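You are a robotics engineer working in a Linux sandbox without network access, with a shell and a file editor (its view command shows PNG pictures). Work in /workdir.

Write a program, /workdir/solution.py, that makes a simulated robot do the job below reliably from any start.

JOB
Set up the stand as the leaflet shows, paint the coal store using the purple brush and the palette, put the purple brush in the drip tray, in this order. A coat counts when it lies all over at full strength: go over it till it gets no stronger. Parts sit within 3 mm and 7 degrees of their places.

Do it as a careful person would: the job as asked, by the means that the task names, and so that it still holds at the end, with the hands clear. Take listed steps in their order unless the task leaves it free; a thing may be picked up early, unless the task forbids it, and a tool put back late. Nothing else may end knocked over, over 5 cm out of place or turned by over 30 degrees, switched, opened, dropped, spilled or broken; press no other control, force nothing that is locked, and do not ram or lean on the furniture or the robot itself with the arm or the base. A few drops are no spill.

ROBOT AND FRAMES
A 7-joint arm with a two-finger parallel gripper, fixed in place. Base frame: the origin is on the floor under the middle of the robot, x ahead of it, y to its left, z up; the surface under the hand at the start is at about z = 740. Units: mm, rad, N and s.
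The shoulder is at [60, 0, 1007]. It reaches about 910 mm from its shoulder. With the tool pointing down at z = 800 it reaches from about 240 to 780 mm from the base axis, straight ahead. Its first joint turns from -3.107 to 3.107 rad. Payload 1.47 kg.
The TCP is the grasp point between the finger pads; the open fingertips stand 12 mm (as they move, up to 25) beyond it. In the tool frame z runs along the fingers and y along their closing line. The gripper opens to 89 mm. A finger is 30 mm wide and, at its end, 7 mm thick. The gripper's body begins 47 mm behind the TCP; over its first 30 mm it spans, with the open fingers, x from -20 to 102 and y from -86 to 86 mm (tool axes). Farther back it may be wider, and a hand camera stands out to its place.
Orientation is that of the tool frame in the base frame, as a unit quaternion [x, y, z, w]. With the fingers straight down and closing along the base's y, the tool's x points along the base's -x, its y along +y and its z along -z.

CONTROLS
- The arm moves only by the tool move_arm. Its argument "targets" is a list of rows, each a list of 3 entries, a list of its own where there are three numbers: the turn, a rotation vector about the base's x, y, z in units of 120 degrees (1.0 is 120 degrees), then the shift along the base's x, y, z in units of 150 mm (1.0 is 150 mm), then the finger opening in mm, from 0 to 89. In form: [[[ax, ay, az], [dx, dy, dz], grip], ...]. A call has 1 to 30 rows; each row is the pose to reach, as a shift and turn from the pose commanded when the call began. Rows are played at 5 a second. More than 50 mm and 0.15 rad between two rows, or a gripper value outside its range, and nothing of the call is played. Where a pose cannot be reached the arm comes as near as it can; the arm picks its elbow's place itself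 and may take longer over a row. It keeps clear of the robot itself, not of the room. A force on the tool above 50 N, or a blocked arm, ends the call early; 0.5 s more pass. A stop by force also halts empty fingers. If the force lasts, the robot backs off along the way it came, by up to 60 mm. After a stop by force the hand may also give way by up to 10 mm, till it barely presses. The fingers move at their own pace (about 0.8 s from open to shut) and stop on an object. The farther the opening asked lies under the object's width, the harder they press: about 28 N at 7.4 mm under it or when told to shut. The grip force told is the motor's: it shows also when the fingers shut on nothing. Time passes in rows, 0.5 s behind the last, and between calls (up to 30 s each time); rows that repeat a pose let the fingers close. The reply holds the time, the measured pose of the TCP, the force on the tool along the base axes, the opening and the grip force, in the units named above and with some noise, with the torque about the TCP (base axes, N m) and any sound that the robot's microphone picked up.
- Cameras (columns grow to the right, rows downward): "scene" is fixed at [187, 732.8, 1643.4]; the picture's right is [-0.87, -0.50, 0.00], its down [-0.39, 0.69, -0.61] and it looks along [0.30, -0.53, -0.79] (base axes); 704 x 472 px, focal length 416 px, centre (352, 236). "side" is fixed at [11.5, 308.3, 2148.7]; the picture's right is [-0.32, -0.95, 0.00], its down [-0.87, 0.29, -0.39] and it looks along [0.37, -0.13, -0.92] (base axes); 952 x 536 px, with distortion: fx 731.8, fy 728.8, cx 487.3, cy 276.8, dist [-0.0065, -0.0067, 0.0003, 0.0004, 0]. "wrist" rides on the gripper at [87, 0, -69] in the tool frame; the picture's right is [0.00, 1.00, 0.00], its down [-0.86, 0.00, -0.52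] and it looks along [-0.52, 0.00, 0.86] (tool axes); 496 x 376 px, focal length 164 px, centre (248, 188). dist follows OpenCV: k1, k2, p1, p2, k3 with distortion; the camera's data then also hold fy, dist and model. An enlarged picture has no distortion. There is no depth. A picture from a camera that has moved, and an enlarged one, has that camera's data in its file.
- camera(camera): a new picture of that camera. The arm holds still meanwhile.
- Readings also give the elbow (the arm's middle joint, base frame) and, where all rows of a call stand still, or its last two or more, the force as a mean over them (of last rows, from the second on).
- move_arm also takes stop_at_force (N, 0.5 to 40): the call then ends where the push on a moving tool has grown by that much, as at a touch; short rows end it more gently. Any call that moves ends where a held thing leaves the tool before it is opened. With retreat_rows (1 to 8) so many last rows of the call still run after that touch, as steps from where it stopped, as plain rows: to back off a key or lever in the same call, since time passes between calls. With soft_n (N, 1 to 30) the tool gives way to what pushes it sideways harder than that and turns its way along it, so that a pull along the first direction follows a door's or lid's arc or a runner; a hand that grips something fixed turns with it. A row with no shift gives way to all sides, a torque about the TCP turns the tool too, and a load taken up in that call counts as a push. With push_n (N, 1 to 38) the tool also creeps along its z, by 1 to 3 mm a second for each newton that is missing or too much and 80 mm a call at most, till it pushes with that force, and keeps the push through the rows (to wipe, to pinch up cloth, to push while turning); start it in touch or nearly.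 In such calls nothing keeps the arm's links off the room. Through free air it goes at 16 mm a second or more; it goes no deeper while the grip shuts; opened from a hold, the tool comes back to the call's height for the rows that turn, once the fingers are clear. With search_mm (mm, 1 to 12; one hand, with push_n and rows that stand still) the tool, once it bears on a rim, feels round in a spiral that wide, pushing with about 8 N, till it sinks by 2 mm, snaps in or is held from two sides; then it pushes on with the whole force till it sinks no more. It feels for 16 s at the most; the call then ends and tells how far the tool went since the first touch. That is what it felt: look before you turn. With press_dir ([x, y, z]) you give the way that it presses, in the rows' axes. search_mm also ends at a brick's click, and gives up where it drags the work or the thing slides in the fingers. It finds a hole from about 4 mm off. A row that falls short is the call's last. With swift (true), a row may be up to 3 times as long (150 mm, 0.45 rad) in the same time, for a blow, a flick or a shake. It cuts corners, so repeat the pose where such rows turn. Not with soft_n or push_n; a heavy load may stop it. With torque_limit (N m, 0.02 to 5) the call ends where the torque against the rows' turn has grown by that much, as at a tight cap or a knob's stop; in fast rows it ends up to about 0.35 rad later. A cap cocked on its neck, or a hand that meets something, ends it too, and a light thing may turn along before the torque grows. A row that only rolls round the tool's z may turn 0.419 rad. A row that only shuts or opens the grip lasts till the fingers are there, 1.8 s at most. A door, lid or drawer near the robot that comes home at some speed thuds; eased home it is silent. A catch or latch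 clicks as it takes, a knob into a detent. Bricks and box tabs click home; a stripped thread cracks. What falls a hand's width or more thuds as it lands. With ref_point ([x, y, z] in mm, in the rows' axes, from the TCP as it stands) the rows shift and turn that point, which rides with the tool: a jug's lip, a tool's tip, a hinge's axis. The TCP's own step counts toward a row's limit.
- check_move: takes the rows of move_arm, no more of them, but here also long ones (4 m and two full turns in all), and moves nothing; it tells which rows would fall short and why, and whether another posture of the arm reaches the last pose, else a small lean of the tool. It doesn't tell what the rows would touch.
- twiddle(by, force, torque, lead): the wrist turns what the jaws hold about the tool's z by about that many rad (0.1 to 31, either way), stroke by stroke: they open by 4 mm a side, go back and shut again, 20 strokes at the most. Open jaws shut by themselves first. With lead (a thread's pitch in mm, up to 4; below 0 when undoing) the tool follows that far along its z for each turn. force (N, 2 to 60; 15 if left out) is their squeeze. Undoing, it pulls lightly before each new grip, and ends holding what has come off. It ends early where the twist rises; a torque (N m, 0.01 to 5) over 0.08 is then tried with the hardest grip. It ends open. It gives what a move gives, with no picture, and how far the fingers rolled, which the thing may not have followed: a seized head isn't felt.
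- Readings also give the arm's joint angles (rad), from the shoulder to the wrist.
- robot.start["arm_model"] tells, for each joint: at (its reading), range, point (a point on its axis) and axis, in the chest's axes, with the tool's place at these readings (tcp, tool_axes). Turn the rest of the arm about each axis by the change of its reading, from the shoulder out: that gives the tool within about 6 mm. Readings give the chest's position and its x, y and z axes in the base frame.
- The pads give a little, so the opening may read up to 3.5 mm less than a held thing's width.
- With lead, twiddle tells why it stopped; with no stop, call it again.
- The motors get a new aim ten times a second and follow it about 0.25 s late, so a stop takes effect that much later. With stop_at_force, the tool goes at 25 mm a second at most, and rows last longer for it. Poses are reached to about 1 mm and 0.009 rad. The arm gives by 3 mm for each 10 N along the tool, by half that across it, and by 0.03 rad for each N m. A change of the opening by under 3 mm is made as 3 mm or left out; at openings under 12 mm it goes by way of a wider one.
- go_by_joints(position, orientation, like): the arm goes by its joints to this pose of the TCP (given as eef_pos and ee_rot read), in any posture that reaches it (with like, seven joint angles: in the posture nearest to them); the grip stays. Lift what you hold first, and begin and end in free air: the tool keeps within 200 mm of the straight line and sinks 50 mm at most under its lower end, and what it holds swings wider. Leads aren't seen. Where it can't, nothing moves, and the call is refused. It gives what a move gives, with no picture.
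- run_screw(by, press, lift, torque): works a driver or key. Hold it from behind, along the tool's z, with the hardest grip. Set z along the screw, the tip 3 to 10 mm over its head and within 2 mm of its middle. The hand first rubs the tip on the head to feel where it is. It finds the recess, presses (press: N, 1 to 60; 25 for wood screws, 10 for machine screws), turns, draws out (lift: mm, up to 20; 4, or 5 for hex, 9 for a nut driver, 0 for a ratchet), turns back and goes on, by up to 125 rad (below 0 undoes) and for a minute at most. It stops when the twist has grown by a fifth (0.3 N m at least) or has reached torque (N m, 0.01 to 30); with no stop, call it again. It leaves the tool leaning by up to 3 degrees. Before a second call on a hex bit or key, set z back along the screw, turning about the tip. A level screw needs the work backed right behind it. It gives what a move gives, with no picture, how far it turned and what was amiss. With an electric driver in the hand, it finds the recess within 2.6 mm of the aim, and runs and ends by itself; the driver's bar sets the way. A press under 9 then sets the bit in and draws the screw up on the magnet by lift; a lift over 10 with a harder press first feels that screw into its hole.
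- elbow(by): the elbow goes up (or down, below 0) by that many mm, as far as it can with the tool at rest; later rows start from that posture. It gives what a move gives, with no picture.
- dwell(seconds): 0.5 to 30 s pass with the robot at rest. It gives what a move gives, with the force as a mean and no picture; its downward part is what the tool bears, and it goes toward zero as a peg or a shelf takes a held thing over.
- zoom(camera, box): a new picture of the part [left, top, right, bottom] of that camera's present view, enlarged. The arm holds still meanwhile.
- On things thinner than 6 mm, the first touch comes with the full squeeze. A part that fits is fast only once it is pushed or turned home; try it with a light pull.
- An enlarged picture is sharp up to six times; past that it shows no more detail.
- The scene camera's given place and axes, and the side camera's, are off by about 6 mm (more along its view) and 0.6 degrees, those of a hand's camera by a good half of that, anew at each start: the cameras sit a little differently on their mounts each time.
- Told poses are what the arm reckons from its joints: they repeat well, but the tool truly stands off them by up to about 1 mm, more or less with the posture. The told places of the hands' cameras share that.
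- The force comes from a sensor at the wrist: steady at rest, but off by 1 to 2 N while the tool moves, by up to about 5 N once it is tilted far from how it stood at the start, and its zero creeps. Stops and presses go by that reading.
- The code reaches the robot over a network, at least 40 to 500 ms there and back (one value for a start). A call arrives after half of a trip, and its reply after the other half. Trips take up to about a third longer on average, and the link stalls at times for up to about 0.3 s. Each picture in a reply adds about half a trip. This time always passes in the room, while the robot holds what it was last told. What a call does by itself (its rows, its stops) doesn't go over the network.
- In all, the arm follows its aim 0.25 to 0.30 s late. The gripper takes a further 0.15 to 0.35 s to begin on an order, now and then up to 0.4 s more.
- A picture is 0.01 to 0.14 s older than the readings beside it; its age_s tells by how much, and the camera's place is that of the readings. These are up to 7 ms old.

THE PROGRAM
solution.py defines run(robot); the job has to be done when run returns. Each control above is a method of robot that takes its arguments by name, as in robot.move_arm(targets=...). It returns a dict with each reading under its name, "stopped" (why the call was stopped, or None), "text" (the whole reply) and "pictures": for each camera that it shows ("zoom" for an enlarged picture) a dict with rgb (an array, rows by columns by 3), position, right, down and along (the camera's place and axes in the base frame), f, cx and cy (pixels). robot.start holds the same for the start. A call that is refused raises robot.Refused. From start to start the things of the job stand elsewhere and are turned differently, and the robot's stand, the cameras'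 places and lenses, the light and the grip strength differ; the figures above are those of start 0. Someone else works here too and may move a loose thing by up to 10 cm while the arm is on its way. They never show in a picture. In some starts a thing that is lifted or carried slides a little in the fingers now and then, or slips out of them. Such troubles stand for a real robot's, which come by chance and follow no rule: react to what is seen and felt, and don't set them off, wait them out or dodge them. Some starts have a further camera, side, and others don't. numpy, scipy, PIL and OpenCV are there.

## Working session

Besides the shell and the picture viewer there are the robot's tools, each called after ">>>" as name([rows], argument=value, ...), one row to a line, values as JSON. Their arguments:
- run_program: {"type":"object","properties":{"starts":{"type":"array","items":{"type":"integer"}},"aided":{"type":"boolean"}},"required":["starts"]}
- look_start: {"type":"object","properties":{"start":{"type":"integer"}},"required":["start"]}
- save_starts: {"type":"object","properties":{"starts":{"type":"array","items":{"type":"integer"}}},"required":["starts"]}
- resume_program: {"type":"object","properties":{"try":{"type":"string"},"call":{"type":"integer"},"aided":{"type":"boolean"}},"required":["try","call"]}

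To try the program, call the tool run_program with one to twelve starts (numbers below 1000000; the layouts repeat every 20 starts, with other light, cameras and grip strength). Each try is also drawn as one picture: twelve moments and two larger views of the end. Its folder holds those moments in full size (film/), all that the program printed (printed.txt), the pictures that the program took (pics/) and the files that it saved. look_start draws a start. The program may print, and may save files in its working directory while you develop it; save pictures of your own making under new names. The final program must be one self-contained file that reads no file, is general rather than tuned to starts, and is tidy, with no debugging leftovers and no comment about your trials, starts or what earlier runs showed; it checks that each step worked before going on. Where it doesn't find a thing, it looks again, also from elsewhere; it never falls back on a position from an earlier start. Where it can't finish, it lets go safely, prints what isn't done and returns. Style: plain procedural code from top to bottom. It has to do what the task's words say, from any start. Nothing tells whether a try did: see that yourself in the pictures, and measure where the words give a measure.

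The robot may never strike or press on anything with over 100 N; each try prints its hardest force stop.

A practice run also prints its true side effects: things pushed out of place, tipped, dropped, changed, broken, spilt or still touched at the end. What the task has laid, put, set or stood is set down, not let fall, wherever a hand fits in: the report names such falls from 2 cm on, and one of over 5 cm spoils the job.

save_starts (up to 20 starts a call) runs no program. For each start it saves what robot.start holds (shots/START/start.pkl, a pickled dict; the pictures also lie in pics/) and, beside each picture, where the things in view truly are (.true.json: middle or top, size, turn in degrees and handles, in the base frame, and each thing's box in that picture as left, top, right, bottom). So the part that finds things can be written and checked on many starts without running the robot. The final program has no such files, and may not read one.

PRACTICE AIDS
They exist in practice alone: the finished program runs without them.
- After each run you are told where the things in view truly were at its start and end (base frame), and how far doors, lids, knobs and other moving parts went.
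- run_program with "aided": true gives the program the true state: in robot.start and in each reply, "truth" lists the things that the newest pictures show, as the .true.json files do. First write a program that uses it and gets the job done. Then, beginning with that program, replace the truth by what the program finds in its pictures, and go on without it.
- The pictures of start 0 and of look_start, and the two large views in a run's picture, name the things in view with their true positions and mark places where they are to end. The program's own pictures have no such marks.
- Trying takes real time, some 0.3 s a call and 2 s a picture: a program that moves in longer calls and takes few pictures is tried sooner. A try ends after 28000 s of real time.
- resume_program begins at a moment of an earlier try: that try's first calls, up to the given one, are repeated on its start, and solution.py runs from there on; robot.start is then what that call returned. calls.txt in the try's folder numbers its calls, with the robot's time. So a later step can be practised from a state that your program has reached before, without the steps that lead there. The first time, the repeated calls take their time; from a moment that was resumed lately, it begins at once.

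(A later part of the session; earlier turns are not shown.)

>>> run_program(starts=[2,7,8,9,10,11,12,13], aided=true)

```text
start 2: the program ran to its end; ended at 1112 s after 559 calls; force stops 0; side effects: none; picture: runs/037_start2/film.png
truly, at the start (base frame, mm): stubby brown paint pot middle [81.0, 481.0, 775.0], turned 65.0 degrees; stubby red paint pot middle [46.0, 420.0, 775.0], turned -116.0 degrees; stubby cream paint pot middle [207.0, 517.0, 775.0], turned 138.0 degrees; stubby grey paint pot middle [356.0, 568.0, 775.0], turned 35.0 degrees; thimble cup middle [463.0, 82.0, 753.0], turned -43.0 degrees; thimble cup middle [488.0, -12.0, 753.0], turned -146.0 degrees; brush washing beaker middle [159.0, 442.0, 764.0], turned 148.0 degrees; dabbing sponge middle [306.0, 647.0, 755.0], turned 4.0 degrees; wooden painting handle middle [507.0, 162.0, 768.0], turned -33.0 degrees; model cradle middle [630.0, 193.0, 747.0], turned 38.0 degrees; coal store middle [752.0, 287.0, 774.0], turned -127.0 degrees; palette middle [539.0, 93.0, 749.0], turned -63.0 degrees; red round brush middle [219.0, 321.0, 756.0], turned 46.0 degrees; red round brush middle [249.0, 351.0, 756.0], turned 46.0 degrees; purple brush middle [395.0, 205.0, 756.0], turned 46.0 degrees; drip tray top [340.0, 173.0, 744.0], turned -40.0 degrees
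truly, at the end (base frame, mm): stubby brown paint pot middle [379.0, 457.0, 783.0], turned 49.0 degrees; stubby red paint pot middle [422.0, 415.0, 783.0], turned -102.0 degrees; stubby cream paint pot middle [464.0, 372.0, 783.0], turned 175.0 degrees; stubby grey paint pot middle [507.0, 330.0, 783.0], turned 64.0 degrees; thimble cup middle [312.0, 440.0, 767.0], turned -12.0 degrees; thimble cup middle [279.0, 408.0, 767.0], turned -115.0 degrees; brush washing beaker middle [342.0, 380.0, 776.0], turned 118.0 degrees; dabbing sponge middle [349.0, 488.0, 769.0], turned -45.0 degrees; wooden painting handle middle [377.0, 328.0, 773.0], turned -45.0 degrees; model cradle middle [377.0, 328.0, 800.0], turned -46.0 degrees; coal store middle [377.0, 328.0, 837.0], turned -46.0 degrees; palette middle [430.0, 292.0, 765.0], turned -45.0 degrees; red round brush middle [506.0, 272.0, 819.0], turned 176.0 degrees; red round brush middle [466.0, 233.0, 819.0], turned 120.0 degrees; purple brush middle [341.0, 168.0, 749.0], turned 51.0 degrees; drip tray top [342.0, 176.0, 744.0], turned -39.0 degrees

start 7: the program ran to its end; ended at 866 s after 444 calls; force stops 0; side effects: none; picture: runs/037_start7/film.png
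truly, at the start (base frame, mm): stubby brown paint pot middle [117.0, 367.0, 775.0], turned 33.0 degrees; stubby red paint pot middle [181.0, 390.0, 775.0], turned 132.0 degrees; stubby cream paint pot middle [263.0, 531.0, 775.0], turned 179.0 degrees; stubby grey paint pot middle [320.0, 489.0, 775.0], turned 29.0 degrees; thimble cup middle [532.0, 78.0, 753.0], turned -102.0 degrees; thimble cup middle [487.0, 21.0, 753.0], turned -27.0 degrees; brush washing beaker middle [106.0, 487.0, 764.0], turned 39.0 degrees; dabbing sponge middle [56.0, 454.0, 755.0], turned 172.0 degrees; wooden painting handle middle [552.0, 142.0, 768.0], turned 98.0 degrees; model cradle middle [676.0, 134.0, 747.0], turned 12.0 degrees; coal store middle [740.0, 309.0, 774.0], turned -41.0 degrees; palette middle [622.0, 53.0, 749.0], turned -63.0 degrees; red round brush middle [255.0, 286.0, 756.0], turned 46.0 degrees; red round brush middle [284.0, 315.0, 756.0], turned 46.0 degrees; purple brush middle [430.0, 170.0, 756.0], turned 46.0 degrees; drip tray top [385.0, 112.0, 744.0], turned -47.0 degrees
truly, at the end (base frame, mm): stubby brown paint pot middle [415.0, 422.0, 783.0], turned 78.0 degrees; stubby red paint pot middle [457.0, 380.0, 783.0], turned 132.0 degrees; stubby cream paint pot middle [500.0, 337.0, 783.0], turned 179.0 degrees; stubby grey paint pot middle [542.0, 295.0, 783.0], turned 29.0 degrees; thimble cup middle [347.0, 405.0, 767.0], turned -102.0 degrees; thimble cup middle [314.0, 373.0, 767.0], turned -13.0 degrees; brush washing beaker middle [377.0, 344.0, 776.0], turned 8.0 degrees; dabbing sponge middle [384.0, 454.0, 769.0], turned 135.0 degrees; wooden painting handle middle [412.0, 292.0, 773.0], turned 135.0 degrees; model cradle middle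 [412.0, 291.0, 800.0], turned -45.0 degrees; coal store middle [595.0, 340.0, 764.0], turned -50.0 degrees; palette middle [464.0, 257.0, 765.0], turned -45.0 degrees; red round brush middle [255.0, 286.0, 756.0], turned 46.0 degrees; red round brush middle [284.0, 315.0, 756.0], turned 46.0 degrees; purple brush middle [430.0, 170.0, 756.0], turned 46.0 degrees; drip tray top [385.0, 112.0, 744.0], turned -47.0 degrees
Stopped, as there is no way to hold the coal store. Not done: put the coal store in place, put the red brush in place, put the red brush in place, paint the gable, lay the purple brush in the tray.

start 8: the program ran to its end; ended at 1870 s after 926 calls; force stops 0; side effects: none; picture: runs/037_start8/film.png
truly, at the start (base frame, mm): stubby brown paint pot middle [551.0, 465.0, 775.0], turned 46.0 degrees; stubby red paint pot middle [454.0, 541.0, 775.0], turned 14.0 degrees; stubby cream paint pot middle [440.0, 476.0, 775.0], turned 61.0 degrees; stubby grey paint pot middle [316.0, 615.0, 775.0], turned 30.0 degrees; thimble cup middle [300.0, 47.0, 753.0], turned -97.0 degrees; thimble cup middle [351.0, -11.0, 753.0], turned -130.0 degrees; brush washing beaker middle [327.0, 513.0, 764.0], turned -162.0 degrees; dabbing sponge middle [512.0, 562.0, 755.0], turned 53.0 degrees; wooden painting handle middle [592.0, 211.0, 768.0], turned -21.0 degrees; model cradle middle [444.0, 40.0, 747.0], turned -100.0 degrees; coal store middle [599.0, 7.0, 774.0], turned 41.0 degrees; palette middle [499.0, -54.0, 749.0], turned 36.0 degrees; red round brush middle [332.0, 372.0, 756.0], turned 1.0 degrees; red round brush middle [374.0, 372.0, 756.0], turned 1.0 degrees; purple brush middle [374.0, 166.0, 756.0], turned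 1.0 degrees; drip tray top [320.0, 179.0, 744.0], turned -90.0 degrees
truly, at the end (base frame, mm): stubby brown paint pot middle [542.0, 356.0, 783.0], turned 15.0 degrees; stubby red paint pot middle [541.0, 295.0, 783.0], turned 29.0 degrees; stubby cream paint pot middle [541.0, 235.0, 783.0], turned 17.0 degrees; stubby grey paint pot middle [542.0, 175.0, 783.0], turned 15.0 degrees; thimble cup middle [436.0, 391.0, 767.0], turned -157.0 degrees; thimble cup middle [482.0, 391.0, 767.0], turned -129.0 degrees; brush washing beaker middle [459.0, 327.0, 776.0], turned -162.0 degrees; dabbing sponge middle [541.0, 400.0, 769.0], turned 90.0 degrees; wooden painting handle middle [448.0, 265.0, 773.0], turned -93.0 degrees; model cradle middle [448.0, 265.0, 800.0], turned -93.0 degrees; coal store middle [448.0, 266.0, 837.0], turned -93.0 degrees; palette middle [460.0, 204.0, 765.0], turned 90.0 degrees; red round brush middle [500.0, 135.0, 819.0], turned 146.0 degrees; red round brush middle [444.0, 135.0, 819.0], turned -15.0 degrees; purple brush middle [319.0, 179.0, 749.0], turned -2.0 degrees; drip tray top [318.0, 180.0, 744.0], turned -90.0 degrees

start 9: the program ran to its end; ended at 1052 s after 561 calls; force stops 0; side effects: none; picture: runs/037_start9/film.png
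truly, at the start (base frame, mm): stubby brown paint pot middle [421.0, 436.0, 775.0], turned 22.0 degrees; stubby red paint pot middle [319.0, 563.0, 775.0], turned -104.0 degrees; stubby cream paint pot middle [356.0, 481.0, 775.0], turned -3.0 degrees; stubby grey paint pot middle [539.0, 521.0, 775.0], turned 75.0 degrees; thimble cup middle [302.0, -15.0, 753.0], turned 139.0 degrees; thimble cup middle [397.0, 58.0, 753.0], turned 168.0 degrees; brush washing beaker middle [416.0, 559.0, 764.0], turned -162.0 degrees; dabbing sponge middle [634.0, 450.0, 755.0], turned 174.0 degrees; wooden painting handle middle [605.0, 268.0, 768.0], turned -129.0 degrees; model cradle middle [486.0, 7.0, 747.0], turned -20.0 degrees; coal store middle [702.0, -17.0, 774.0], turned -4.0 degrees; palette middle [400.0, -51.0, 749.0], turned 0.0 degrees; red round brush middle [332.0, 372.0, 756.0], turned 1.0 degrees; red round brush middle [374.0, 372.0, 756.0], turned 1.0 degrees; purple brush middle [374.0, 166.0, 756.0], turned 1.0 degrees; drip tray top [314.0, 175.0, 744.0], turned -96.0 degrees
truly, at the end (base frame, mm): stubby brown paint pot middle [542.0, 356.0, 783.0], turned -23.0 degrees; stubby red paint pot middle [542.0, 295.0, 783.0], turned -104.0 degrees; stubby cream paint pot middle [542.0, 235.0, 783.0], turned -33.0 degrees; stubby grey paint pot middle [541.0, 175.0, 783.0], turned 90.0 degrees; thimble cup middle [436.0, 391.0, 767.0], turned 142.0 degrees; thimble cup middle [482.0, 391.0, 767.0], turned -131.0 degrees; brush washing beaker middle [460.0, 327.0, 776.0], turned -163.0 degrees; dabbing sponge middle [542.0, 400.0, 769.0], turned 90.0 degrees; wooden painting handle middle [448.0, 266.0, 773.0], turned 177.0 degrees; model cradle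 middle [448.0, 266.0, 800.0], turned 87.0 degrees; coal store middle [449.0, 266.0, 837.0], turned -93.0 degrees; palette middle [460.0, 203.0, 765.0], turned 90.0 degrees; red round brush middle [444.0, 135.0, 819.0], turned 161.0 degrees; red round brush middle [500.0, 135.0, 819.0], turned 132.0 degrees; purple brush middle [314.0, 175.0, 749.0], turned -8.0 degrees; drip tray top [313.0, 175.0, 744.0], turned -96.0 degrees

start 10: the program ran to its end; ended at 1279 s after 693 calls; force stops 0; side effects: none; picture: runs/037_start10/film.png
truly, at the start (base frame, mm): stubby brown paint pot middle [447.0, 517.0, 775.0], turned 83.0 degrees; stubby red paint pot middle [319.0, 618.0, 775.0], turned 102.0 degrees; stubby cream paint pot middle [292.0, 353.0, 775.0], turned -95.0 degrees; stubby grey paint pot middle [373.0, 513.0, 775.0], turned 35.0 degrees; thimble cup middle [294.0, 49.0, 753.0], turned -34.0 degrees; thimble cup middle [488.0, 30.0, 753.0], turned 53.0 degrees; brush washing beaker middle [534.0, 531.0, 764.0], turned -65.0 degrees; dabbing sponge middle [495.0, 462.0, 755.0], turned 80.0 degrees; wooden painting handle middle [431.0, 65.0, 768.0], turned -28.0 degrees; model cradle middle [522.0, -52.0, 747.0], turned 35.0 degrees; coal store middle [568.0, 60.0, 774.0], turned 86.0 degrees; palette middle [367.0, -2.0, 749.0], turned 79.0 degrees; red round brush middle [332.0, 372.0, 756.0], turned 1.0 degrees; red round brush middle [374.0, 372.0, 756.0], turned 1.0 degrees; purple brush middle [374.0, 166.0, 756.0], turned 1.0 degrees; drip tray top [317.0, 190.0, 744.0], turned -90.0 degrees
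truly, at the end (base frame, mm): stubby brown paint pot middle [542.0, 355.0, 783.0], turned 113.0 degrees; stubby red paint pot middle [542.0, 295.0, 783.0], turned 86.0 degrees; stubby cream paint pot middle [542.0, 235.0, 783.0], turned -4.0 degrees; stubby grey paint pot middle [542.0, 175.0, 783.0], turned 46.0 degrees; thimble cup middle [436.0, 391.0, 767.0], turned -62.0 degrees; thimble cup middle [482.0, 391.0, 767.0], turned 53.0 degrees; brush washing beaker middle [460.0, 327.0, 776.0], turned -73.0 degrees; dabbing sponge middle [541.0, 399.0, 769.0], turned 90.0 degrees; wooden painting handle middle [448.0, 265.0, 773.0], turned -2.0 degrees; model cradle middle [449.0, 265.0, 800.0], turned 88.0 degrees; coal store middle [449.0, 265.0, 837.0], turned -92.0 degrees; palette middle [460.0, 203.0, 765.0], turned 90.0 degrees; red round brush middle [500.0, 135.0, 819.0], turned 146.0 degrees; red round brush middle [444.0, 135.0, 819.0], turned 71.0 degrees; purple brush middle [318.0, 193.0, 749.0], turned -3.0 degrees; drip tray top [320.0, 191.0, 744.0], turned -91.0 degrees

start 11: the program ran to its end; ended at 1435 s after 662 calls; force stops 0; side effects: none; picture: runs/037_start11/film.png
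truly, at the start (base frame, mm): stubby brown paint pot middle [377.0, 597.0, 775.0], turned 80.0 degrees; stubby red paint pot middle [664.0, 595.0, 775.0], turned 73.0 degrees; stubby cream paint pot middle [293.0, 599.0, 775.0], turned -132.0 degrees; stubby grey paint pot middle [561.0, 570.0, 775.0], turned -135.0 degrees; thimble cup middle [584.0, 56.0, 753.0], turned -5.0 degrees; thimble cup middle [356.0, 141.0, 753.0], turned -95.0 degrees; brush washing beaker middle [270.0, 471.0, 764.0], turned 135.0 degrees; dabbing sponge middle [485.0, 637.0, 755.0], turned 30.0 degrees; wooden painting handle middle [634.0, 295.0, 768.0], turned 17.0 degrees; model cradle middle [461.0, 70.0, 747.0], turned 137.0 degrees; coal store middle [615.0, 130.0, 774.0], turned 62.0 degrees; palette middle [459.0, 178.0, 749.0], turned 123.0 degrees; red round brush middle [332.0, 472.0, 756.0], turned 1.0 degrees; red round brush middle [374.0, 472.0, 756.0], turned 1.0 degrees; purple brush middle [374.0, 266.0, 756.0], turned 1.0 degrees; drip tray top [306.0, 277.0, 744.0], turned -96.0 degrees
truly, at the end (base frame, mm): stubby brown paint pot middle [542.0, 455.0, 783.0], turned 65.0 degrees; stubby red paint pot middle [542.0, 395.0, 783.0], turned 68.0 degrees; stubby cream paint pot middle [541.0, 335.0, 783.0], turned -147.0 degrees; stubby grey paint pot middle [542.0, 275.0, 783.0], turned -104.0 degrees; thimble cup middle [482.0, 491.0, 767.0], turned -51.0 degrees; thimble cup middle [436.0, 491.0, 767.0], turned -111.0 degrees; brush washing beaker middle [460.0, 427.0, 776.0], turned 162.0 degrees; dabbing sponge middle [542.0, 499.0, 769.0], turned 90.0 degrees; wooden painting handle middle [448.0, 365.0, 773.0], turned -3.0 degrees; model cradle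 middle [449.0, 366.0, 800.0], turned -93.0 degrees; coal store middle [449.0, 366.0, 837.0], turned -93.0 degrees; palette middle [460.0, 303.0, 765.0], turned 90.0 degrees; red round brush middle [444.0, 235.0, 819.0], turned 178.0 degrees; red round brush middle [500.0, 235.0, 819.0], turned 131.0 degrees; purple brush middle [307.0, 277.0, 749.0], turned -7.0 degrees; drip tray top [306.0, 277.0, 744.0], turned -95.0 degrees

start 12: the program ran to its end; ended at 1191 s after 555 calls; force stops 0; side effects: none; picture: runs/037_start12/film.png
truly, at the start (base frame, mm): stubby brown paint pot middle [285.0, 454.0, 775.0], turned 169.0 degrees; stubby red paint pot middle [277.0, 328.0, 775.0], turned -80.0 degrees; stubby cream paint pot middle [463.0, 487.0, 775.0], turned -147.0 degrees; stubby grey paint pot middle [363.0, 543.0, 775.0], turned 83.0 degrees; thimble cup middle [554.0, 70.0, 753.0], turned -120.0 degrees; thimble cup middle [366.0, 54.0, 753.0], turned -1.0 degrees; brush washing beaker middle [502.0, 559.0, 764.0], turned 87.0 degrees; dabbing sponge middle [300.0, 544.0, 755.0], turned 72.0 degrees; wooden painting handle middle [292.0, -19.0, 768.0], turned 168.0 degrees; model cradle middle [476.0, -40.0, 747.0], turned 164.0 degrees; coal store middle [651.0, -18.0, 774.0], turned 158.0 degrees; palette middle [395.0, -38.0, 749.0], turned -101.0 degrees; red round brush middle [332.0, 372.0, 756.0], turned 1.0 degrees; red round brush middle [374.0, 372.0, 756.0], turned 1.0 degrees; purple brush middle [374.0, 166.0, 756.0], turned 1.0 degrees; drip tray top [290.0, 189.0, 744.0], turned -94.0 degrees
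truly, at the end (base frame, mm): stubby brown paint pot middle [542.0, 355.0, 783.0], turned 139.0 degrees; stubby red paint pot middle [543.0, 295.0, 783.0], turned -35.0 degrees; stubby cream paint pot middle [542.0, 236.0, 783.0], turned -131.0 degrees; stubby grey paint pot middle [542.0, 176.0, 783.0], turned 142.0 degrees; thimble cup middle [436.0, 391.0, 767.0], turned 166.0 degrees; thimble cup middle [482.0, 391.0, 767.0], turned -62.0 degrees; brush washing beaker middle [460.0, 327.0, 776.0], turned 57.0 degrees; dabbing sponge middle [542.0, 399.0, 769.0], turned 90.0 degrees; wooden painting handle middle [448.0, 265.0, 773.0], turned 177.0 degrees; model cradle middle [448.0, 266.0, 800.0], turned -93.0 degrees; coal store middle [449.0, 266.0, 837.0], turned -93.0 degrees; palette middle [460.0, 203.0, 765.0], turned -90.0 degrees; red round brush middle [444.0, 135.0, 819.0], turned 163.0 degrees; red round brush middle [500.0, 135.0, 819.0], turned 134.0 degrees; purple brush middle [292.0, 189.0, 749.0], turned -6.0 degrees; drip tray top [291.0, 189.0, 744.0], turned -94.0 degrees

start 13: the program ran to its end; ended at 2116 s after 1291 calls; force stops 0; side effects: none; picture: runs/037_start13/film.png
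truly, at the start (base frame, mm): stubby brown paint pot middle [135.0, 451.0, 775.0], turned -120.0 degrees; stubby red paint pot middle [278.0, 477.0, 775.0], turned 140.0 degrees; stubby cream paint pot middle [192.0, 400.0, 775.0], turned -147.0 degrees; stubby grey paint pot middle [377.0, 488.0, 775.0], turned 48.0 degrees; thimble cup middle [563.0, -20.0, 753.0], turned -168.0 degrees; thimble cup middle [674.0, 119.0, 753.0], turned 23.0 degrees; brush washing beaker middle [434.0, 625.0, 764.0], turned 12.0 degrees; dabbing sponge middle [325.0, 524.0, 755.0], turned -178.0 degrees; wooden painting handle middle [826.0, 212.0, 768.0], turned -173.0 degrees; model cradle middle [718.0, 230.0, 747.0], turned 155.0 degrees; coal store middle [770.0, 130.0, 774.0], turned -33.0 degrees; palette middle [668.0, 25.0, 749.0], turned 38.0 degrees; red round brush middle [325.0, 286.0, 756.0], turned 46.0 degrees; red round brush middle [355.0, 315.0, 756.0], turned 46.0 degrees; purple brush middle [501.0, 170.0, 756.0], turned 46.0 degrees; drip tray top [487.0, 111.0, 744.0], turned -47.0 degrees
truly, at the end (base frame, mm): stubby brown paint pot middle [485.0, 422.0, 783.0], turned -166.0 degrees; stubby red paint pot middle [528.0, 380.0, 783.0], turned 94.0 degrees; stubby cream paint pot middle [570.0, 337.0, 783.0], turned -117.0 degrees; stubby grey paint pot middle [613.0, 295.0, 783.0], turned 32.0 degrees; thimble cup middle [385.0, 373.0, 767.0], turned -138.0 degrees; thimble cup middle [418.0, 405.0, 767.0], turned 52.0 degrees; brush washing beaker middle [447.0, 344.0, 776.0], turned 57.0 degrees; dabbing sponge middle [455.0, 454.0, 769.0], turned 135.0 degrees; wooden painting handle middle [483.0, 292.0, 773.0], turned -105.0 degrees; model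 cradle middle [718.0, 230.0, 747.0], turned 156.0 degrees; coal store middle [770.0, 130.0, 774.0], turned -33.0 degrees; palette middle [535.0, 256.0, 765.0], turned 135.0 degrees; red round brush middle [325.0, 286.0, 756.0], turned 46.0 degrees; red round brush middle [355.0, 315.0, 756.0], turned 46.0 degrees; purple brush middle [501.0, 170.0, 756.0], turned 46.0 degrees; drip tray top [487.0, 111.0, 744.0], turned -47.0 degrees
Stopped, as the cradle does not go into its place. Not done: put the cradle in place, put the coal store in place, put the red brush in place, put the red brush in place, paint the gable, lay the purple brush in the tray.
```

```bash
cd /workdir && ls && wc -l dev/p*.py dev/hook.py && cp -r dev dev_bak3 && ls runs | tail -20 && cat lg.sh build.sh
```

```text
build.sh
dev
dev_bak1
dev_bak2
lg.sh
mont.py
pics
resume.txt
runs
shots
solution.py
start0
sv
tmp_m.png
tmp_map.png
  414 dev/p1_base.py
  104 dev/p2_stand.py
  290 dev/p3_parts.py
  143 dev/p4_room.py
  336 dev/p5_hands.py
  143 dev/p6_paint.py
  100 dev/p7_run.py
   84 dev/hook.py
 1614 total
033_start3
033_start4
033_start5
033_start6
034_start1
035_start2
035_start3
035_start4
035_start5
035_start6
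035_start7
036_start6
037_start10
037_start11
037_start12
037_start13
037_start2
037_start7
037_start8
037_start9
grep -v -E "candidate|calibration|fit picture|leaflet" /workdir/runs/$1/log.txt | tail -n +3
cd /workdir; cat dev/p1_base.py dev/p2_stand.py dev/p3_parts.py dev/p4_room.py dev/p5_hands.py $(ls dev/p6_*.py 2>/dev/null) ${1:-dev/p7_run.py} dev/hook.py > solution.py; python3 -c "import ast;ast.parse(open('/workdir/solution.py').read())"
```

```bash
cd /workdir && cat dev/p1_base.py
```

```text
"""Set up the painting stand, paint the coal store's taped gable, lay the brush in the drip tray.

Poses are 4x4 matrices; lengths are in mm and angles in degrees (joint angles in rad).
The stand's frame has its origin on the table under the stand's middle, with x to the
right and y to the back as the leaflet draws it.
"""
from functools import lru_cache
from itertools import product
from types import SimpleNamespace

import cv2
import numpy as np
from scipy.optimize import least_squares
from scipy.spatial import ConvexHull
from scipy.spatial.transform import Rotation

S = SimpleNamespace()  # what is known about the robot and the room


class Trouble(Exception):
    """A step did not work."""


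# ---------------------------------------------------------------- geometry

inv = np.linalg.inv
norm = np.linalg.norm


def pose(x=0, y=0, z=0, rx=0, ry=0, rz=0):
    """A shift and a turn, the turn given as a rotation vector."""
    T = np.eye(4)
    T[:3, :3] = Rotation.from_rotvec([rx, ry, rz], degrees=True).as_matrix()
    T[:3, 3] = x, y, z
    return T


def apply(T, points):
    return np.asarray(points, float) @ np.swapaxes(T[..., :3, :3], -1, -2) + T[..., None, :3, 3] \
        if T.ndim > 2 else np.asarray(points, float) @ T[:3, :3].T + T[:3, 3]


def turn_of(T):
    return Rotation.from_matrix(T[..., :3, :3]).as_rotvec(degrees=True)


def bearing(v):
    return np.degrees(np.arctan2(v[1], v[0]))


def raised(T, dz):
    return pose(z=dz) @ T


def hand(heading, tilt=0):
    """Fingers down, the camera's side towards heading, then leaning that way by tilt."""
    return pose(rz=heading) @ pose(ry=-tilt) @ pose(rx=180)


def ring(r, z, x=0, y=0, n=48):
    a = np.arange(n) * 2 * np.pi / n
    return np.c_[x + r * np.cos(a), y + r * np.sin(a), np.full(n, z)]


def oblong(w, d, z, x=0, y=0):
    return np.array([[x + i * w / 2, y + j * d / 2, z] for i, j in ((-1, -1), (1, -1), (1, 1), (-1, 1))])


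def block(w, d, z0, z1, x=0, y=0):
    return np.vstack([oblong(w, d, z0, x, y), oblong(w, d, z1, x, y)])


def bevelled(w, d, z0, z1, below, above):
    return np.vstack([oblong(w - 2 * below, d - 2 * below, z0), block(w, d, z0 + below, z1 - above),
                      oblong(w - 2 * above, d - 2 * above, z1)])


def turned(*profile, n=48):
    return np.vstack([ring(r, z, n=n) for r, z in profile])


def make_shape(solids, marks=(), step=2.5):
    """Convex solids, with closed lines marked on their tops, as points along their edges.

    An edge row holds: point, direction, the two faces' normals, 0 smooth / 1 sharp / 2 mark.
    """
    planes, edges = [], []
    for corners in solids:
        hull = ConvexHull(corners)
        planes.append(np.unique(hull.equations.round(4), axis=0))
        for i, others in enumerate(hull.neighbors):
            for k, j in enumerate(others):
                n1, n2 = hull.equations[[i, j], :3]
                if i < j and n1 @ n2 < 0.9999:
                    edges.append((*corners[np.delete(hull.simplices[i], k)], n1, n2, n1 @ n2 < 0.78))
    for line in marks:
        edges += [(a, b, (0, 0, 1), (0, 0, 1), 2) for a, b in zip(line, np.roll(line, -1, 0))]
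    rows = []
    for a, b, n1, n2, kind in edges:
        n = max(1, round(norm(b - a) / step))
        rows += [np.r_[a + (b - a) * (i + 0.5) / n, (b - a) / norm(b - a), n1, n2, kind] for i in range(n)]
    return SimpleNamespace(solids=solids, corners=np.vstack(solids), planes=planes, edges=np.array(rows))


# ---------------------------------------------------------------- the things' shapes

TABLE_Z = 740
STAND_TOP = 22
STAND = make_shape(
    [block(304, 156, 0, STAND_TOP)],
    [ring(r, STAND_TOP, x, y, n) for r, x, y, n in (
        (17.4, -90, 50, 32), (17.4, -30, 50, 32), (17.4, 30, 50, 32), (17.4, 90, 50, 32),
        (13.4, -126, -10, 28), (13.4, -126, -56, 28), (22.4, -62, -32, 40), (17.3, 0, -44, 32),
        (4.7, 130, 8, 16), (4.7, 130, -48, 16))]
    + [oblong(21.2, 33.2, STAND_TOP, -134, 50), oblong(43.1, 53.1, STAND_TOP, 62, -32)], step=4)
POT = make_shape([turned((15.7, 0), (17, 1.3), (17, 45.5), (13, 54)), turned((13, 54), (13, 69), (12, 70))])
CUP = make_shape([turned((12.5, 0), (14.5, 26))])
BEAKER = make_shape([turned((20.7, 0), (22, 1.3), (22, 48))], [ring(19, 48)])
SPONGE = make_shape([bevelled(20, 32, 0, 30, 1.5, 1.5)])
HANDLE = make_shape([turned((15.5, 0), (17, 1.5), (17, 45), (16, 48)), bevelled(12, 12, 48, 57, 0, 1.5)], step=1.5)
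PALETTE = make_shape([bevelled(42, 52, 0, 16, 1.3, 0)], [ring(12.9, 18)])
CRADLE = make_shape([block(53.6, 68, 0, 14)], [oblong(47.2, 61.4, 14), oblong(13, 13, 10)])
STORE = make_shape([block(46.2, 60, 0, 7), block(43.4, 59, 7, 49.3), np.vstack([oblong(49.5, 60, 49.3), oblong(0.2, 60, 67.3)])])
TAPE = np.linspace([-10, -30, 5], [10, -30, 5], 9)  # points on the store's tape
GABLE = np.vstack([TAPE, [[-22, -30, 47], [22, -30, 47], [0, -31, 66]]])
TRAY = make_shape([block(180, 50, 0, 4), *[block(180, 4, 4, 12, y=y) for y in (-23, 23)], *[block(4, 50, 4, 12, x) for x in (-88, 88)]])
TRAY.edges = make_shape([block(180, 50, 10, 12)], step=4).edges  # only its rim's outside shows clearly
LEAFLET = make_shape([apply(pose(z=16, rx=59), block(416, 292, -3, 0, y=146))], step=8)
BRUSH = make_shape([turned((3.2, 0), (4.2, 1.3), (4.4, 30), (4.9, 70), (4.25, 112.2), n=32), turned((4.25, 112.2), (3.4, 136), n=32),
                    turned((3.3, 136), (3.45, 139), (2.3, 145), (0.4, 150), n=16)], step=2.5)


# ---------------------------------------------------------------- the arm

def read(reply):
    S.reply = reply
    S.tool = pose(*reply["eef_pos"], *Rotation.from_quat(reply["ee_rot"]).as_rotvec(degrees=True))
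    S.joints = np.array(reply["joint angles"])
    S.width = reply["width"]
    return reply


def learn_arm(start):
    model = start["arm_model"]
    axes, origin = np.array(start["chest axes"]).T, np.array(start["chest position"])
    S.axes = np.array(model["axis"]) @ axes.T
    S.axes /= norm(S.axes, axis=1, keepdims=True)
    S.pivots = np.array(model["point"]) @ axes.T + origin
    S.rest_joints, S.limits = np.array(model["at"]), np.array(model["range"])
    turn = Rotation.from_matrix(axes @ np.array(model["tool_axes"]).T).as_rotvec(degrees=True)
    S.rest_tool = pose(*axes @ model["tcp"] + origin, *turn)


def forward(q):
    """Tool poses, joint axes and joint places for rows of joint angles."""
    T = np.tile(np.eye(4), (len(q), 1, 1))
    axes, pivots = [], []
    for j in range(7):
        axes.append(T[:, :3, :3] @ S.axes[j])
        pivots.append(T[:, :3, :3] @ S.pivots[j] + T[:, :3, 3])
        T[:, :3, :3] = T[:, :3, :3] @ Rotation.from_rotvec(np.outer(q[:, j] - S.rest_joints[j], S.axes[j])).as_matrix()
        T[:, :3, 3] = pivots[-1] - T[:, :3, :3] @ S.pivots[j]
    return T @ S.rest_tool, np.stack(axes, 1), np.stack(pivots, 1)


def inverse(goals, near=None):
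    """Elbow-up joint angles for tool poses, and whether each is reached with room to spare."""
    goals = np.reshape(goals, (-1, 4, 4))
    if near is None:
        q = np.tile([0, 0.2, 0, 2.1, 0, 0.85, 0], (len(goals), 1))
        q[:, 0] = bearing_from_shoulder(goals[:, :3, 3].T) * np.pi / 180
        D = inv(forward(q)[0]) @ goals
        q[:, 6] = np.arctan2(D[:, 1, 0] - D[:, 0, 1], D[:, 0, 0] + D[:, 1, 1])
    else:
        q = np.broadcast_to(near, (len(goals), 7))
    low, high = np.maximum(S.limits[:, 0] + 0.2, [-3, -3, -3, 0.5, -2.4, 0.12, -3]), S.limits[:, 1] - [.1, .1, .1, .08, .65, .1, .2]
    for i in range(24):
        T, axes, pivots = forward(q)
        error = np.c_[(goals - T)[:, :3, 3] / 300, np.radians(turn_of(goals @ inv(T)))]
        J = np.concatenate([np.cross(axes, T[:, None, :3, 3] - pivots) / 300, axes], 2)
        wish = -q * [0, 0, 0.4, 0, 0.03, 0, 0] * (i < 18)
        rest = error - np.einsum("nj,njk->nk", wish, J)
        step = wish + (J @ np.linalg.solve(J.swapaxes(1, 2) @ J + 1e-3 * np.eye(6), rest[..., None]))[..., 0]
        q = np.clip(q + step / np.maximum(1, abs(step).max(1, keepdims=True) / 0.4), low, high)
    return q, norm(error, axis=1) < 0.003


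def bearing_from_shoulder(p):
    return bearing([p[0] - S.pivots[0, 0], p[1] - S.pivots[0, 1]])


def play(rows, **options):
    """Play rows of (turn, shift) with the present finger opening."""
    targets = [[(np.asarray(turn) / 120).tolist(), (np.asarray(shift) / 150).tolist(), float(S.grip)]
               for turn, shift in rows]
    stopped = read(S.robot.move_arm(targets=targets, **options))["stopped"]
    if S.held is not None and "left the tool" in (stopped or ""):
        name, S.held = S.held.name, None
        raise Trouble(f"the {name} slipped out of the fingers")
    return stopped


def move(goal, step=30, **options):
    """Go straight to a pose; return why the move was stopped, if it was."""
    shift, turn = (goal - S.tool)[:3, 3], turn_of(goal @ inv(S.tool))
    if norm(turn) < 0.5:
        turn = 0 * turn
    n = int(np.clip(np.ceil(max(norm(shift) / step, norm(turn) / 6)), 1, 29))
    return play([(turn * min(i, n) / n, shift * min(i, n) / n) for i in range(1, n + 2)], **options)


def fingers(opening):
    S.grip = np.clip(opening, 0, 89)
    play([(np.zeros(3), np.zeros(3))] * 3)


def swing(goal, q):
    """Go to a pose by the joints."""
    try:
        stopped = read(S.robot.go_by_joints(position=goal[:3, 3].tolist(), like=q.tolist(),
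                                            orientation=Rotation.from_matrix(goal[:3, :3]).as_quat().tolist()))["stopped"]
    except S.robot.Refused as refusal:
        raise Trouble(f"the arm cannot go there ({refusal})")
    read(S.robot.dwell(seconds=0.5))
    if stopped:
        raise Trouble(stopped)


def tip_reach(opening):
    """How far the fingertips stand beyond the TCP: the fingers swing on 55 mm links."""
    return np.sqrt(55 ** 2 - (opening / 2 - 9) ** 2) - 30


def gripper_solids(opening):
    """The fingers and the gripper's body in the tool's frame."""
    profile = (0, 0), (7, 0), (12.5, -18), (18, -42), (32, -64), (0, -64)
    return [np.array([[x, side * (opening / 2 + y), tip_reach(opening) + z] for y, z in profile for x in (-15.5, 15.5)])
            for side in (-1, 1)] + [block(42, max(100, opening + 84), -150, -46)]


# ---------------------------------------------------------------- pictures

NOMINAL_CAMERA = pose(86.6, 0, -69.3) @ pose(ry=-31.08) @ pose(rz=90)


def picture(raw, mount=None):
    """A picture with its camera's pose; mount is given for the camera on the hand."""
    frame = np.eye(4)
    frame[:3] = np.c_[raw["right"], raw["down"], raw["along"], raw["position"]]
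    pic = SimpleNamespace(rgb=raw["rgb"], f=raw["f"], centre=np.array([raw["cx"], raw["cy"]]) - 0.5,
                          frame=frame, blockers=[])
    if mount is not None:
        pic.tool = frame @ inv(NOMINAL_CAMERA)
        pic.tool[:3, 3] = S.tool[:3, 3]
        pic.frame = pic.tool @ mount
        pic.blockers = [ConvexHull(apply(pic.tool, solid)).equations for solid in gripper_solids(S.width)]
    return pic


def zoom(u, v, times):
    w, h = 248 / times, 188 / times
    u, v = float(np.clip(u, w, 496 - w)), float(np.clip(v, h, 376 - h))
    return picture(S.robot.zoom(camera="wrist", box=[u - w, v - h, u + w, v + h])["pictures"]["zoom"], S.mount)


def photo(points, margin=10):
    """The largest picture from the hand, up to 2.5 pixels a mm, that shows these points with a margin around them."""
    local = apply(inv(S.tool @ S.mount), np.reshape(points, (-1, 3)))
    local = np.vstack([local + [margin, margin, 0], local - [margin, margin, 0]])
    uv = np.clip(164 * local[:, :2] / np.maximum(local[:, 2:], 10) + [248, 188], 0, [496, 376])
    times = np.clip(min(*[496, 376] / (np.ptp(uv, axis=0) + 1), 2.5 * local[:, 2].mean() / 164), 1, 6)
    return zoom(*(uv.min(0) + uv.max(0)) / 2, times)


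def project(pic, points):
    local = (points - pic.frame[:3, 3]) @ pic.frame[:3, :3]
    return pic.f * local[..., :2] / np.maximum(local[..., 2:], 1e-3) + pic.centre


def sample(image, uv):
    uv = np.clip(uv, -9, 9999).astype(np.float32)
    return cv2.remap(image, uv[..., 0], uv[..., 1], cv2.INTER_LINEAR)


def in_view(pic, uv, border=3):
    return ((uv > border) & (uv < np.array(pic.rgb.shape[1::-1]) - 1 - border)).all(-1)


def hidden(points, eye, solids, grow):
    """Which points have one of the convex solids, grown by so much, between them and the eye."""
    result = np.zeros(len(points), bool)
    for planes in solids:
        a = points @ planes[:, :3].T + planes[:, 3] - grow
        b = eye @ planes[:, :3].T + planes[:, 3] - grow
        t = a / (a - b + 1e-9)
        enter, leave = np.where(a > 0, np.where(b > 0, 9, t), 0), np.where((a <= 0) & (b > 0), t, 1)
        result |= enter.max(1) < leave.min(1)
    return result


def placed_planes(shape, T):
    return [planes @ inv(T) for planes in shape.planes]


def seen_edges(shape, T, pic, blockers=()):
    """The edge points that a picture should show, their pixels and the edges' normals there."""
    eye = apply(inv(T), pic.frame[:3, 3])
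    E = shape.edges
    faces = [((eye - E[:, :3]) * E[:, k:k + 3]).sum(1) > 0 for k in (6, 9)]
    E = E[np.where(E[:, 12] > 0, faces[0] | faces[1], faces[0] != faces[1])]
    E = E[(E[:, 12] == 2) | ~hidden(E[:, :3], eye, shape.planes, -0.15)]
    points = apply(T, E[:, :3])
    uv = project(pic, points)
    along = project(pic, apply(T, E[:, :3] + E[:, 3:6])) - uv
    keep = in_view(pic, uv) & ~hidden(points, pic.frame[:3, 3], [*pic.blockers, *blockers], 1.0)
    along = along[keep] / (norm(along[keep], axis=1, keepdims=True) + 1e-9)
    return points[keep], uv[keep], along[:, ::-1] * [-1, 1]


def edge_field(rgb, blur):
    """Edge direction (as the doubled angle), of length near 1 on a clear edge and 0 elsewhere."""
    image = cv2.GaussianBlur(rgb.astype(np.float32), (0, 0), 0.8)
    gx, gy = cv2.Scharr(image, -1, 1, 0) / 32, cv2.Scharr(image, -1, 0, 1) / 32
    xx, yy, xy = (gx * gx).sum(2), (gy * gy).sum(2), (gx * gy).sum(2)
    field = np.dstack([xx - yy, 2 * xy]) / (xx + yy + 12)[..., None]
    return cv2.GaussianBlur(field, (0, 0), blur) if blur else field


def doubled(normals):
    return np.c_[normals[:, 0] ** 2 - normals[:, 1] ** 2, 2 * normals[:, 0] * normals[:, 1]]


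def edge_offsets(pic, uv, normals, reach):
    """How far along each normal the strongest edge lies, in pixels, and a weight for it."""
    steps = np.arange(-reach - 1, reach + 1.1, 0.5)
    line = uv[:, None] + steps[:, None] * normals[:, None]
    light = cv2.GaussianBlur((pic.rgb.astype(np.float32) / 255) ** 2.2, (0, 0), 0.7)
    profile = sum(sample(light, line + k * normals[:, None, ::-1] * [1, -1]) for k in (-1.5, 0, 1.5)) / 3
    slope = norm(profile[:, 2:] - profile[:, :-2], axis=2) * 116 / (profile.mean((1, 2))[:, None] + 0.003) ** 0.55
    k, i = slope[:, 1:-1].argmax(1) + 1, np.arange(len(uv))
    a, b, c = slope[i, k - 1], slope[i, k], slope[i, k + 1]
    offsets = steps[k + 1] + np.clip(0.25 * (a - c) / np.minimum(a - 2 * b + c, -1e-6), -0.25, 0.25)
    return offsets, np.clip((b - 1.5) / 4, 0, 1) * (b >= a) * (b >= c) * in_view(pic, uv, reach + 2)


def fit(shape, T, pics, spread, about=None, blockers=(), search=True):
    """Lay a shape's edges on the pictures' edges.

    The pose may change by about spread (three shifts, three turns) in the frame about.
    Returns the pose and the share of the edges that are really there.
    """
    about = T if about is None else about
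    basis = np.diag(spread)[np.flatnonzero(spread)].astype(float)
    local = inv(about) @ T

    def posed(x):
        return about @ pose(*x @ basis) @ local

    def views(x):
        for pic in pics:
            points, uv, normals = seen_edges(shape, posed(x), pic, blockers)
            if len(points) > 5:
                nudges = [posed(x + 0.01 * e) @ inv(posed(x)) for e in np.eye(len(x))]
                yield pic, uv, normals, np.stack([(project(pic, apply(N, points)) - uv) / 0.01 for N in nudges])

    x = np.zeros(len(basis))
    if search:
        rng = np.random.default_rng(0)
        tries = rng.uniform(-1, 1, (3000, len(x)))
        data = [(edge_field(pic.rgb, 1.5), uv[::k], doubled(normals[::k]), J[:, ::k])
                for pic, uv, normals, J in views(x) for k in [len(uv) // 130 + 1]]
        for jitter in (0.1, 0.04, 0.015, 0):
            score = sum(np.einsum("tnk,nk->t", sample(field, uv + np.tensordot(tries, J, 1)), directions)
                        for field, uv, directions, J in data) / max(1, sum(len(d[1]) for d in data))
            best = tries[np.argsort(0.015 * (tries ** 2).sum(1) - score)[:25]]
            tries = np.vstack([best, np.repeat(best, 30, 0) + rng.normal(0, jitter, (750, len(x)))])
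        x = best[0]
    for reach in (4, 3, 2, 2):
        data = [(*edge_offsets(pic, uv, normals, reach), np.einsum("dnk,nk->nd", J, normals))
                for pic, uv, normals, J in views(x)]
        if not data:
            return T, 0.0
        offsets, weights, J = map(np.concatenate, zip(*data))
        dx = np.zeros(len(x))
        for _ in range(5):
            w = weights / (1 + ((offsets - J @ dx) / (0.3 * reach)) ** 2)
            dx = np.linalg.solve(J.T * w @ J + 6 * np.eye(len(x)), J.T * w @ offsets - 6 * x)
        x = x + dx
    return posed(x), float(np.mean(weights * (abs(offsets - J @ dx) < 1.2)))


def plan_view(pic, frame, xs, ys, z):
    """A picture as seen from straight above at height z of a frame, and where it is valid."""
    if not hasattr(pic, "clear"):
        pic.clear = np.zeros(pic.rgb.shape[:2], np.uint8)
        pic.clear[3:-3, 3:-3] = 1
        if pic.blockers:
            v, u = np.mgrid[:pic.rgb.shape[0]:4, :pic.rgb.shape[1]:4]
            rays = np.c_[(np.c_[u.ravel(), v.ravel()] - pic.centre) / pic.f, np.ones(u.size)]
            free = ~hidden(apply(pic.frame, 400 * rays), pic.frame[:3, 3], pic.blockers, 3)
            pic.clear &= cv2.resize(free.reshape(u.shape).astype(np.uint8), pic.clear.shape[::-1])
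    grid = (inv(pic.frame) @ frame @ pose(xs[0], ys[0], z))[:3, [0, 1, 3]] * [xs[1] - xs[0], ys[1] - ys[0], 1]
    lens = np.array([[pic.f, 0, pic.centre[0]], [0, pic.f, pic.centre[1]], [0, 0, 1]])
    image, clear = (cv2.warpPerspective(a, lens @ grid, (len(xs), len(ys)), flags=cv2.INTER_LINEAR | cv2.WARP_INVERSE_MAP)
                    for a in (pic.rgb, pic.clear))
    ahead = np.add.outer(grid[2, 1] * np.arange(len(ys)), grid[2, 0] * np.arange(len(xs))) > -grid[2, 2]
    return image, (cv2.erode(clear, np.ones((5, 5))) > 0) & ahead


def log_colour(rgb):
    """Brightness, redness and blueness, as logarithms."""
    r, g, b = np.moveaxis(np.log(np.asarray(rgb, np.float32) + 4), -1, 0)
    return np.stack([(r + g + b) / 3, r - g, b - g], -1)
```

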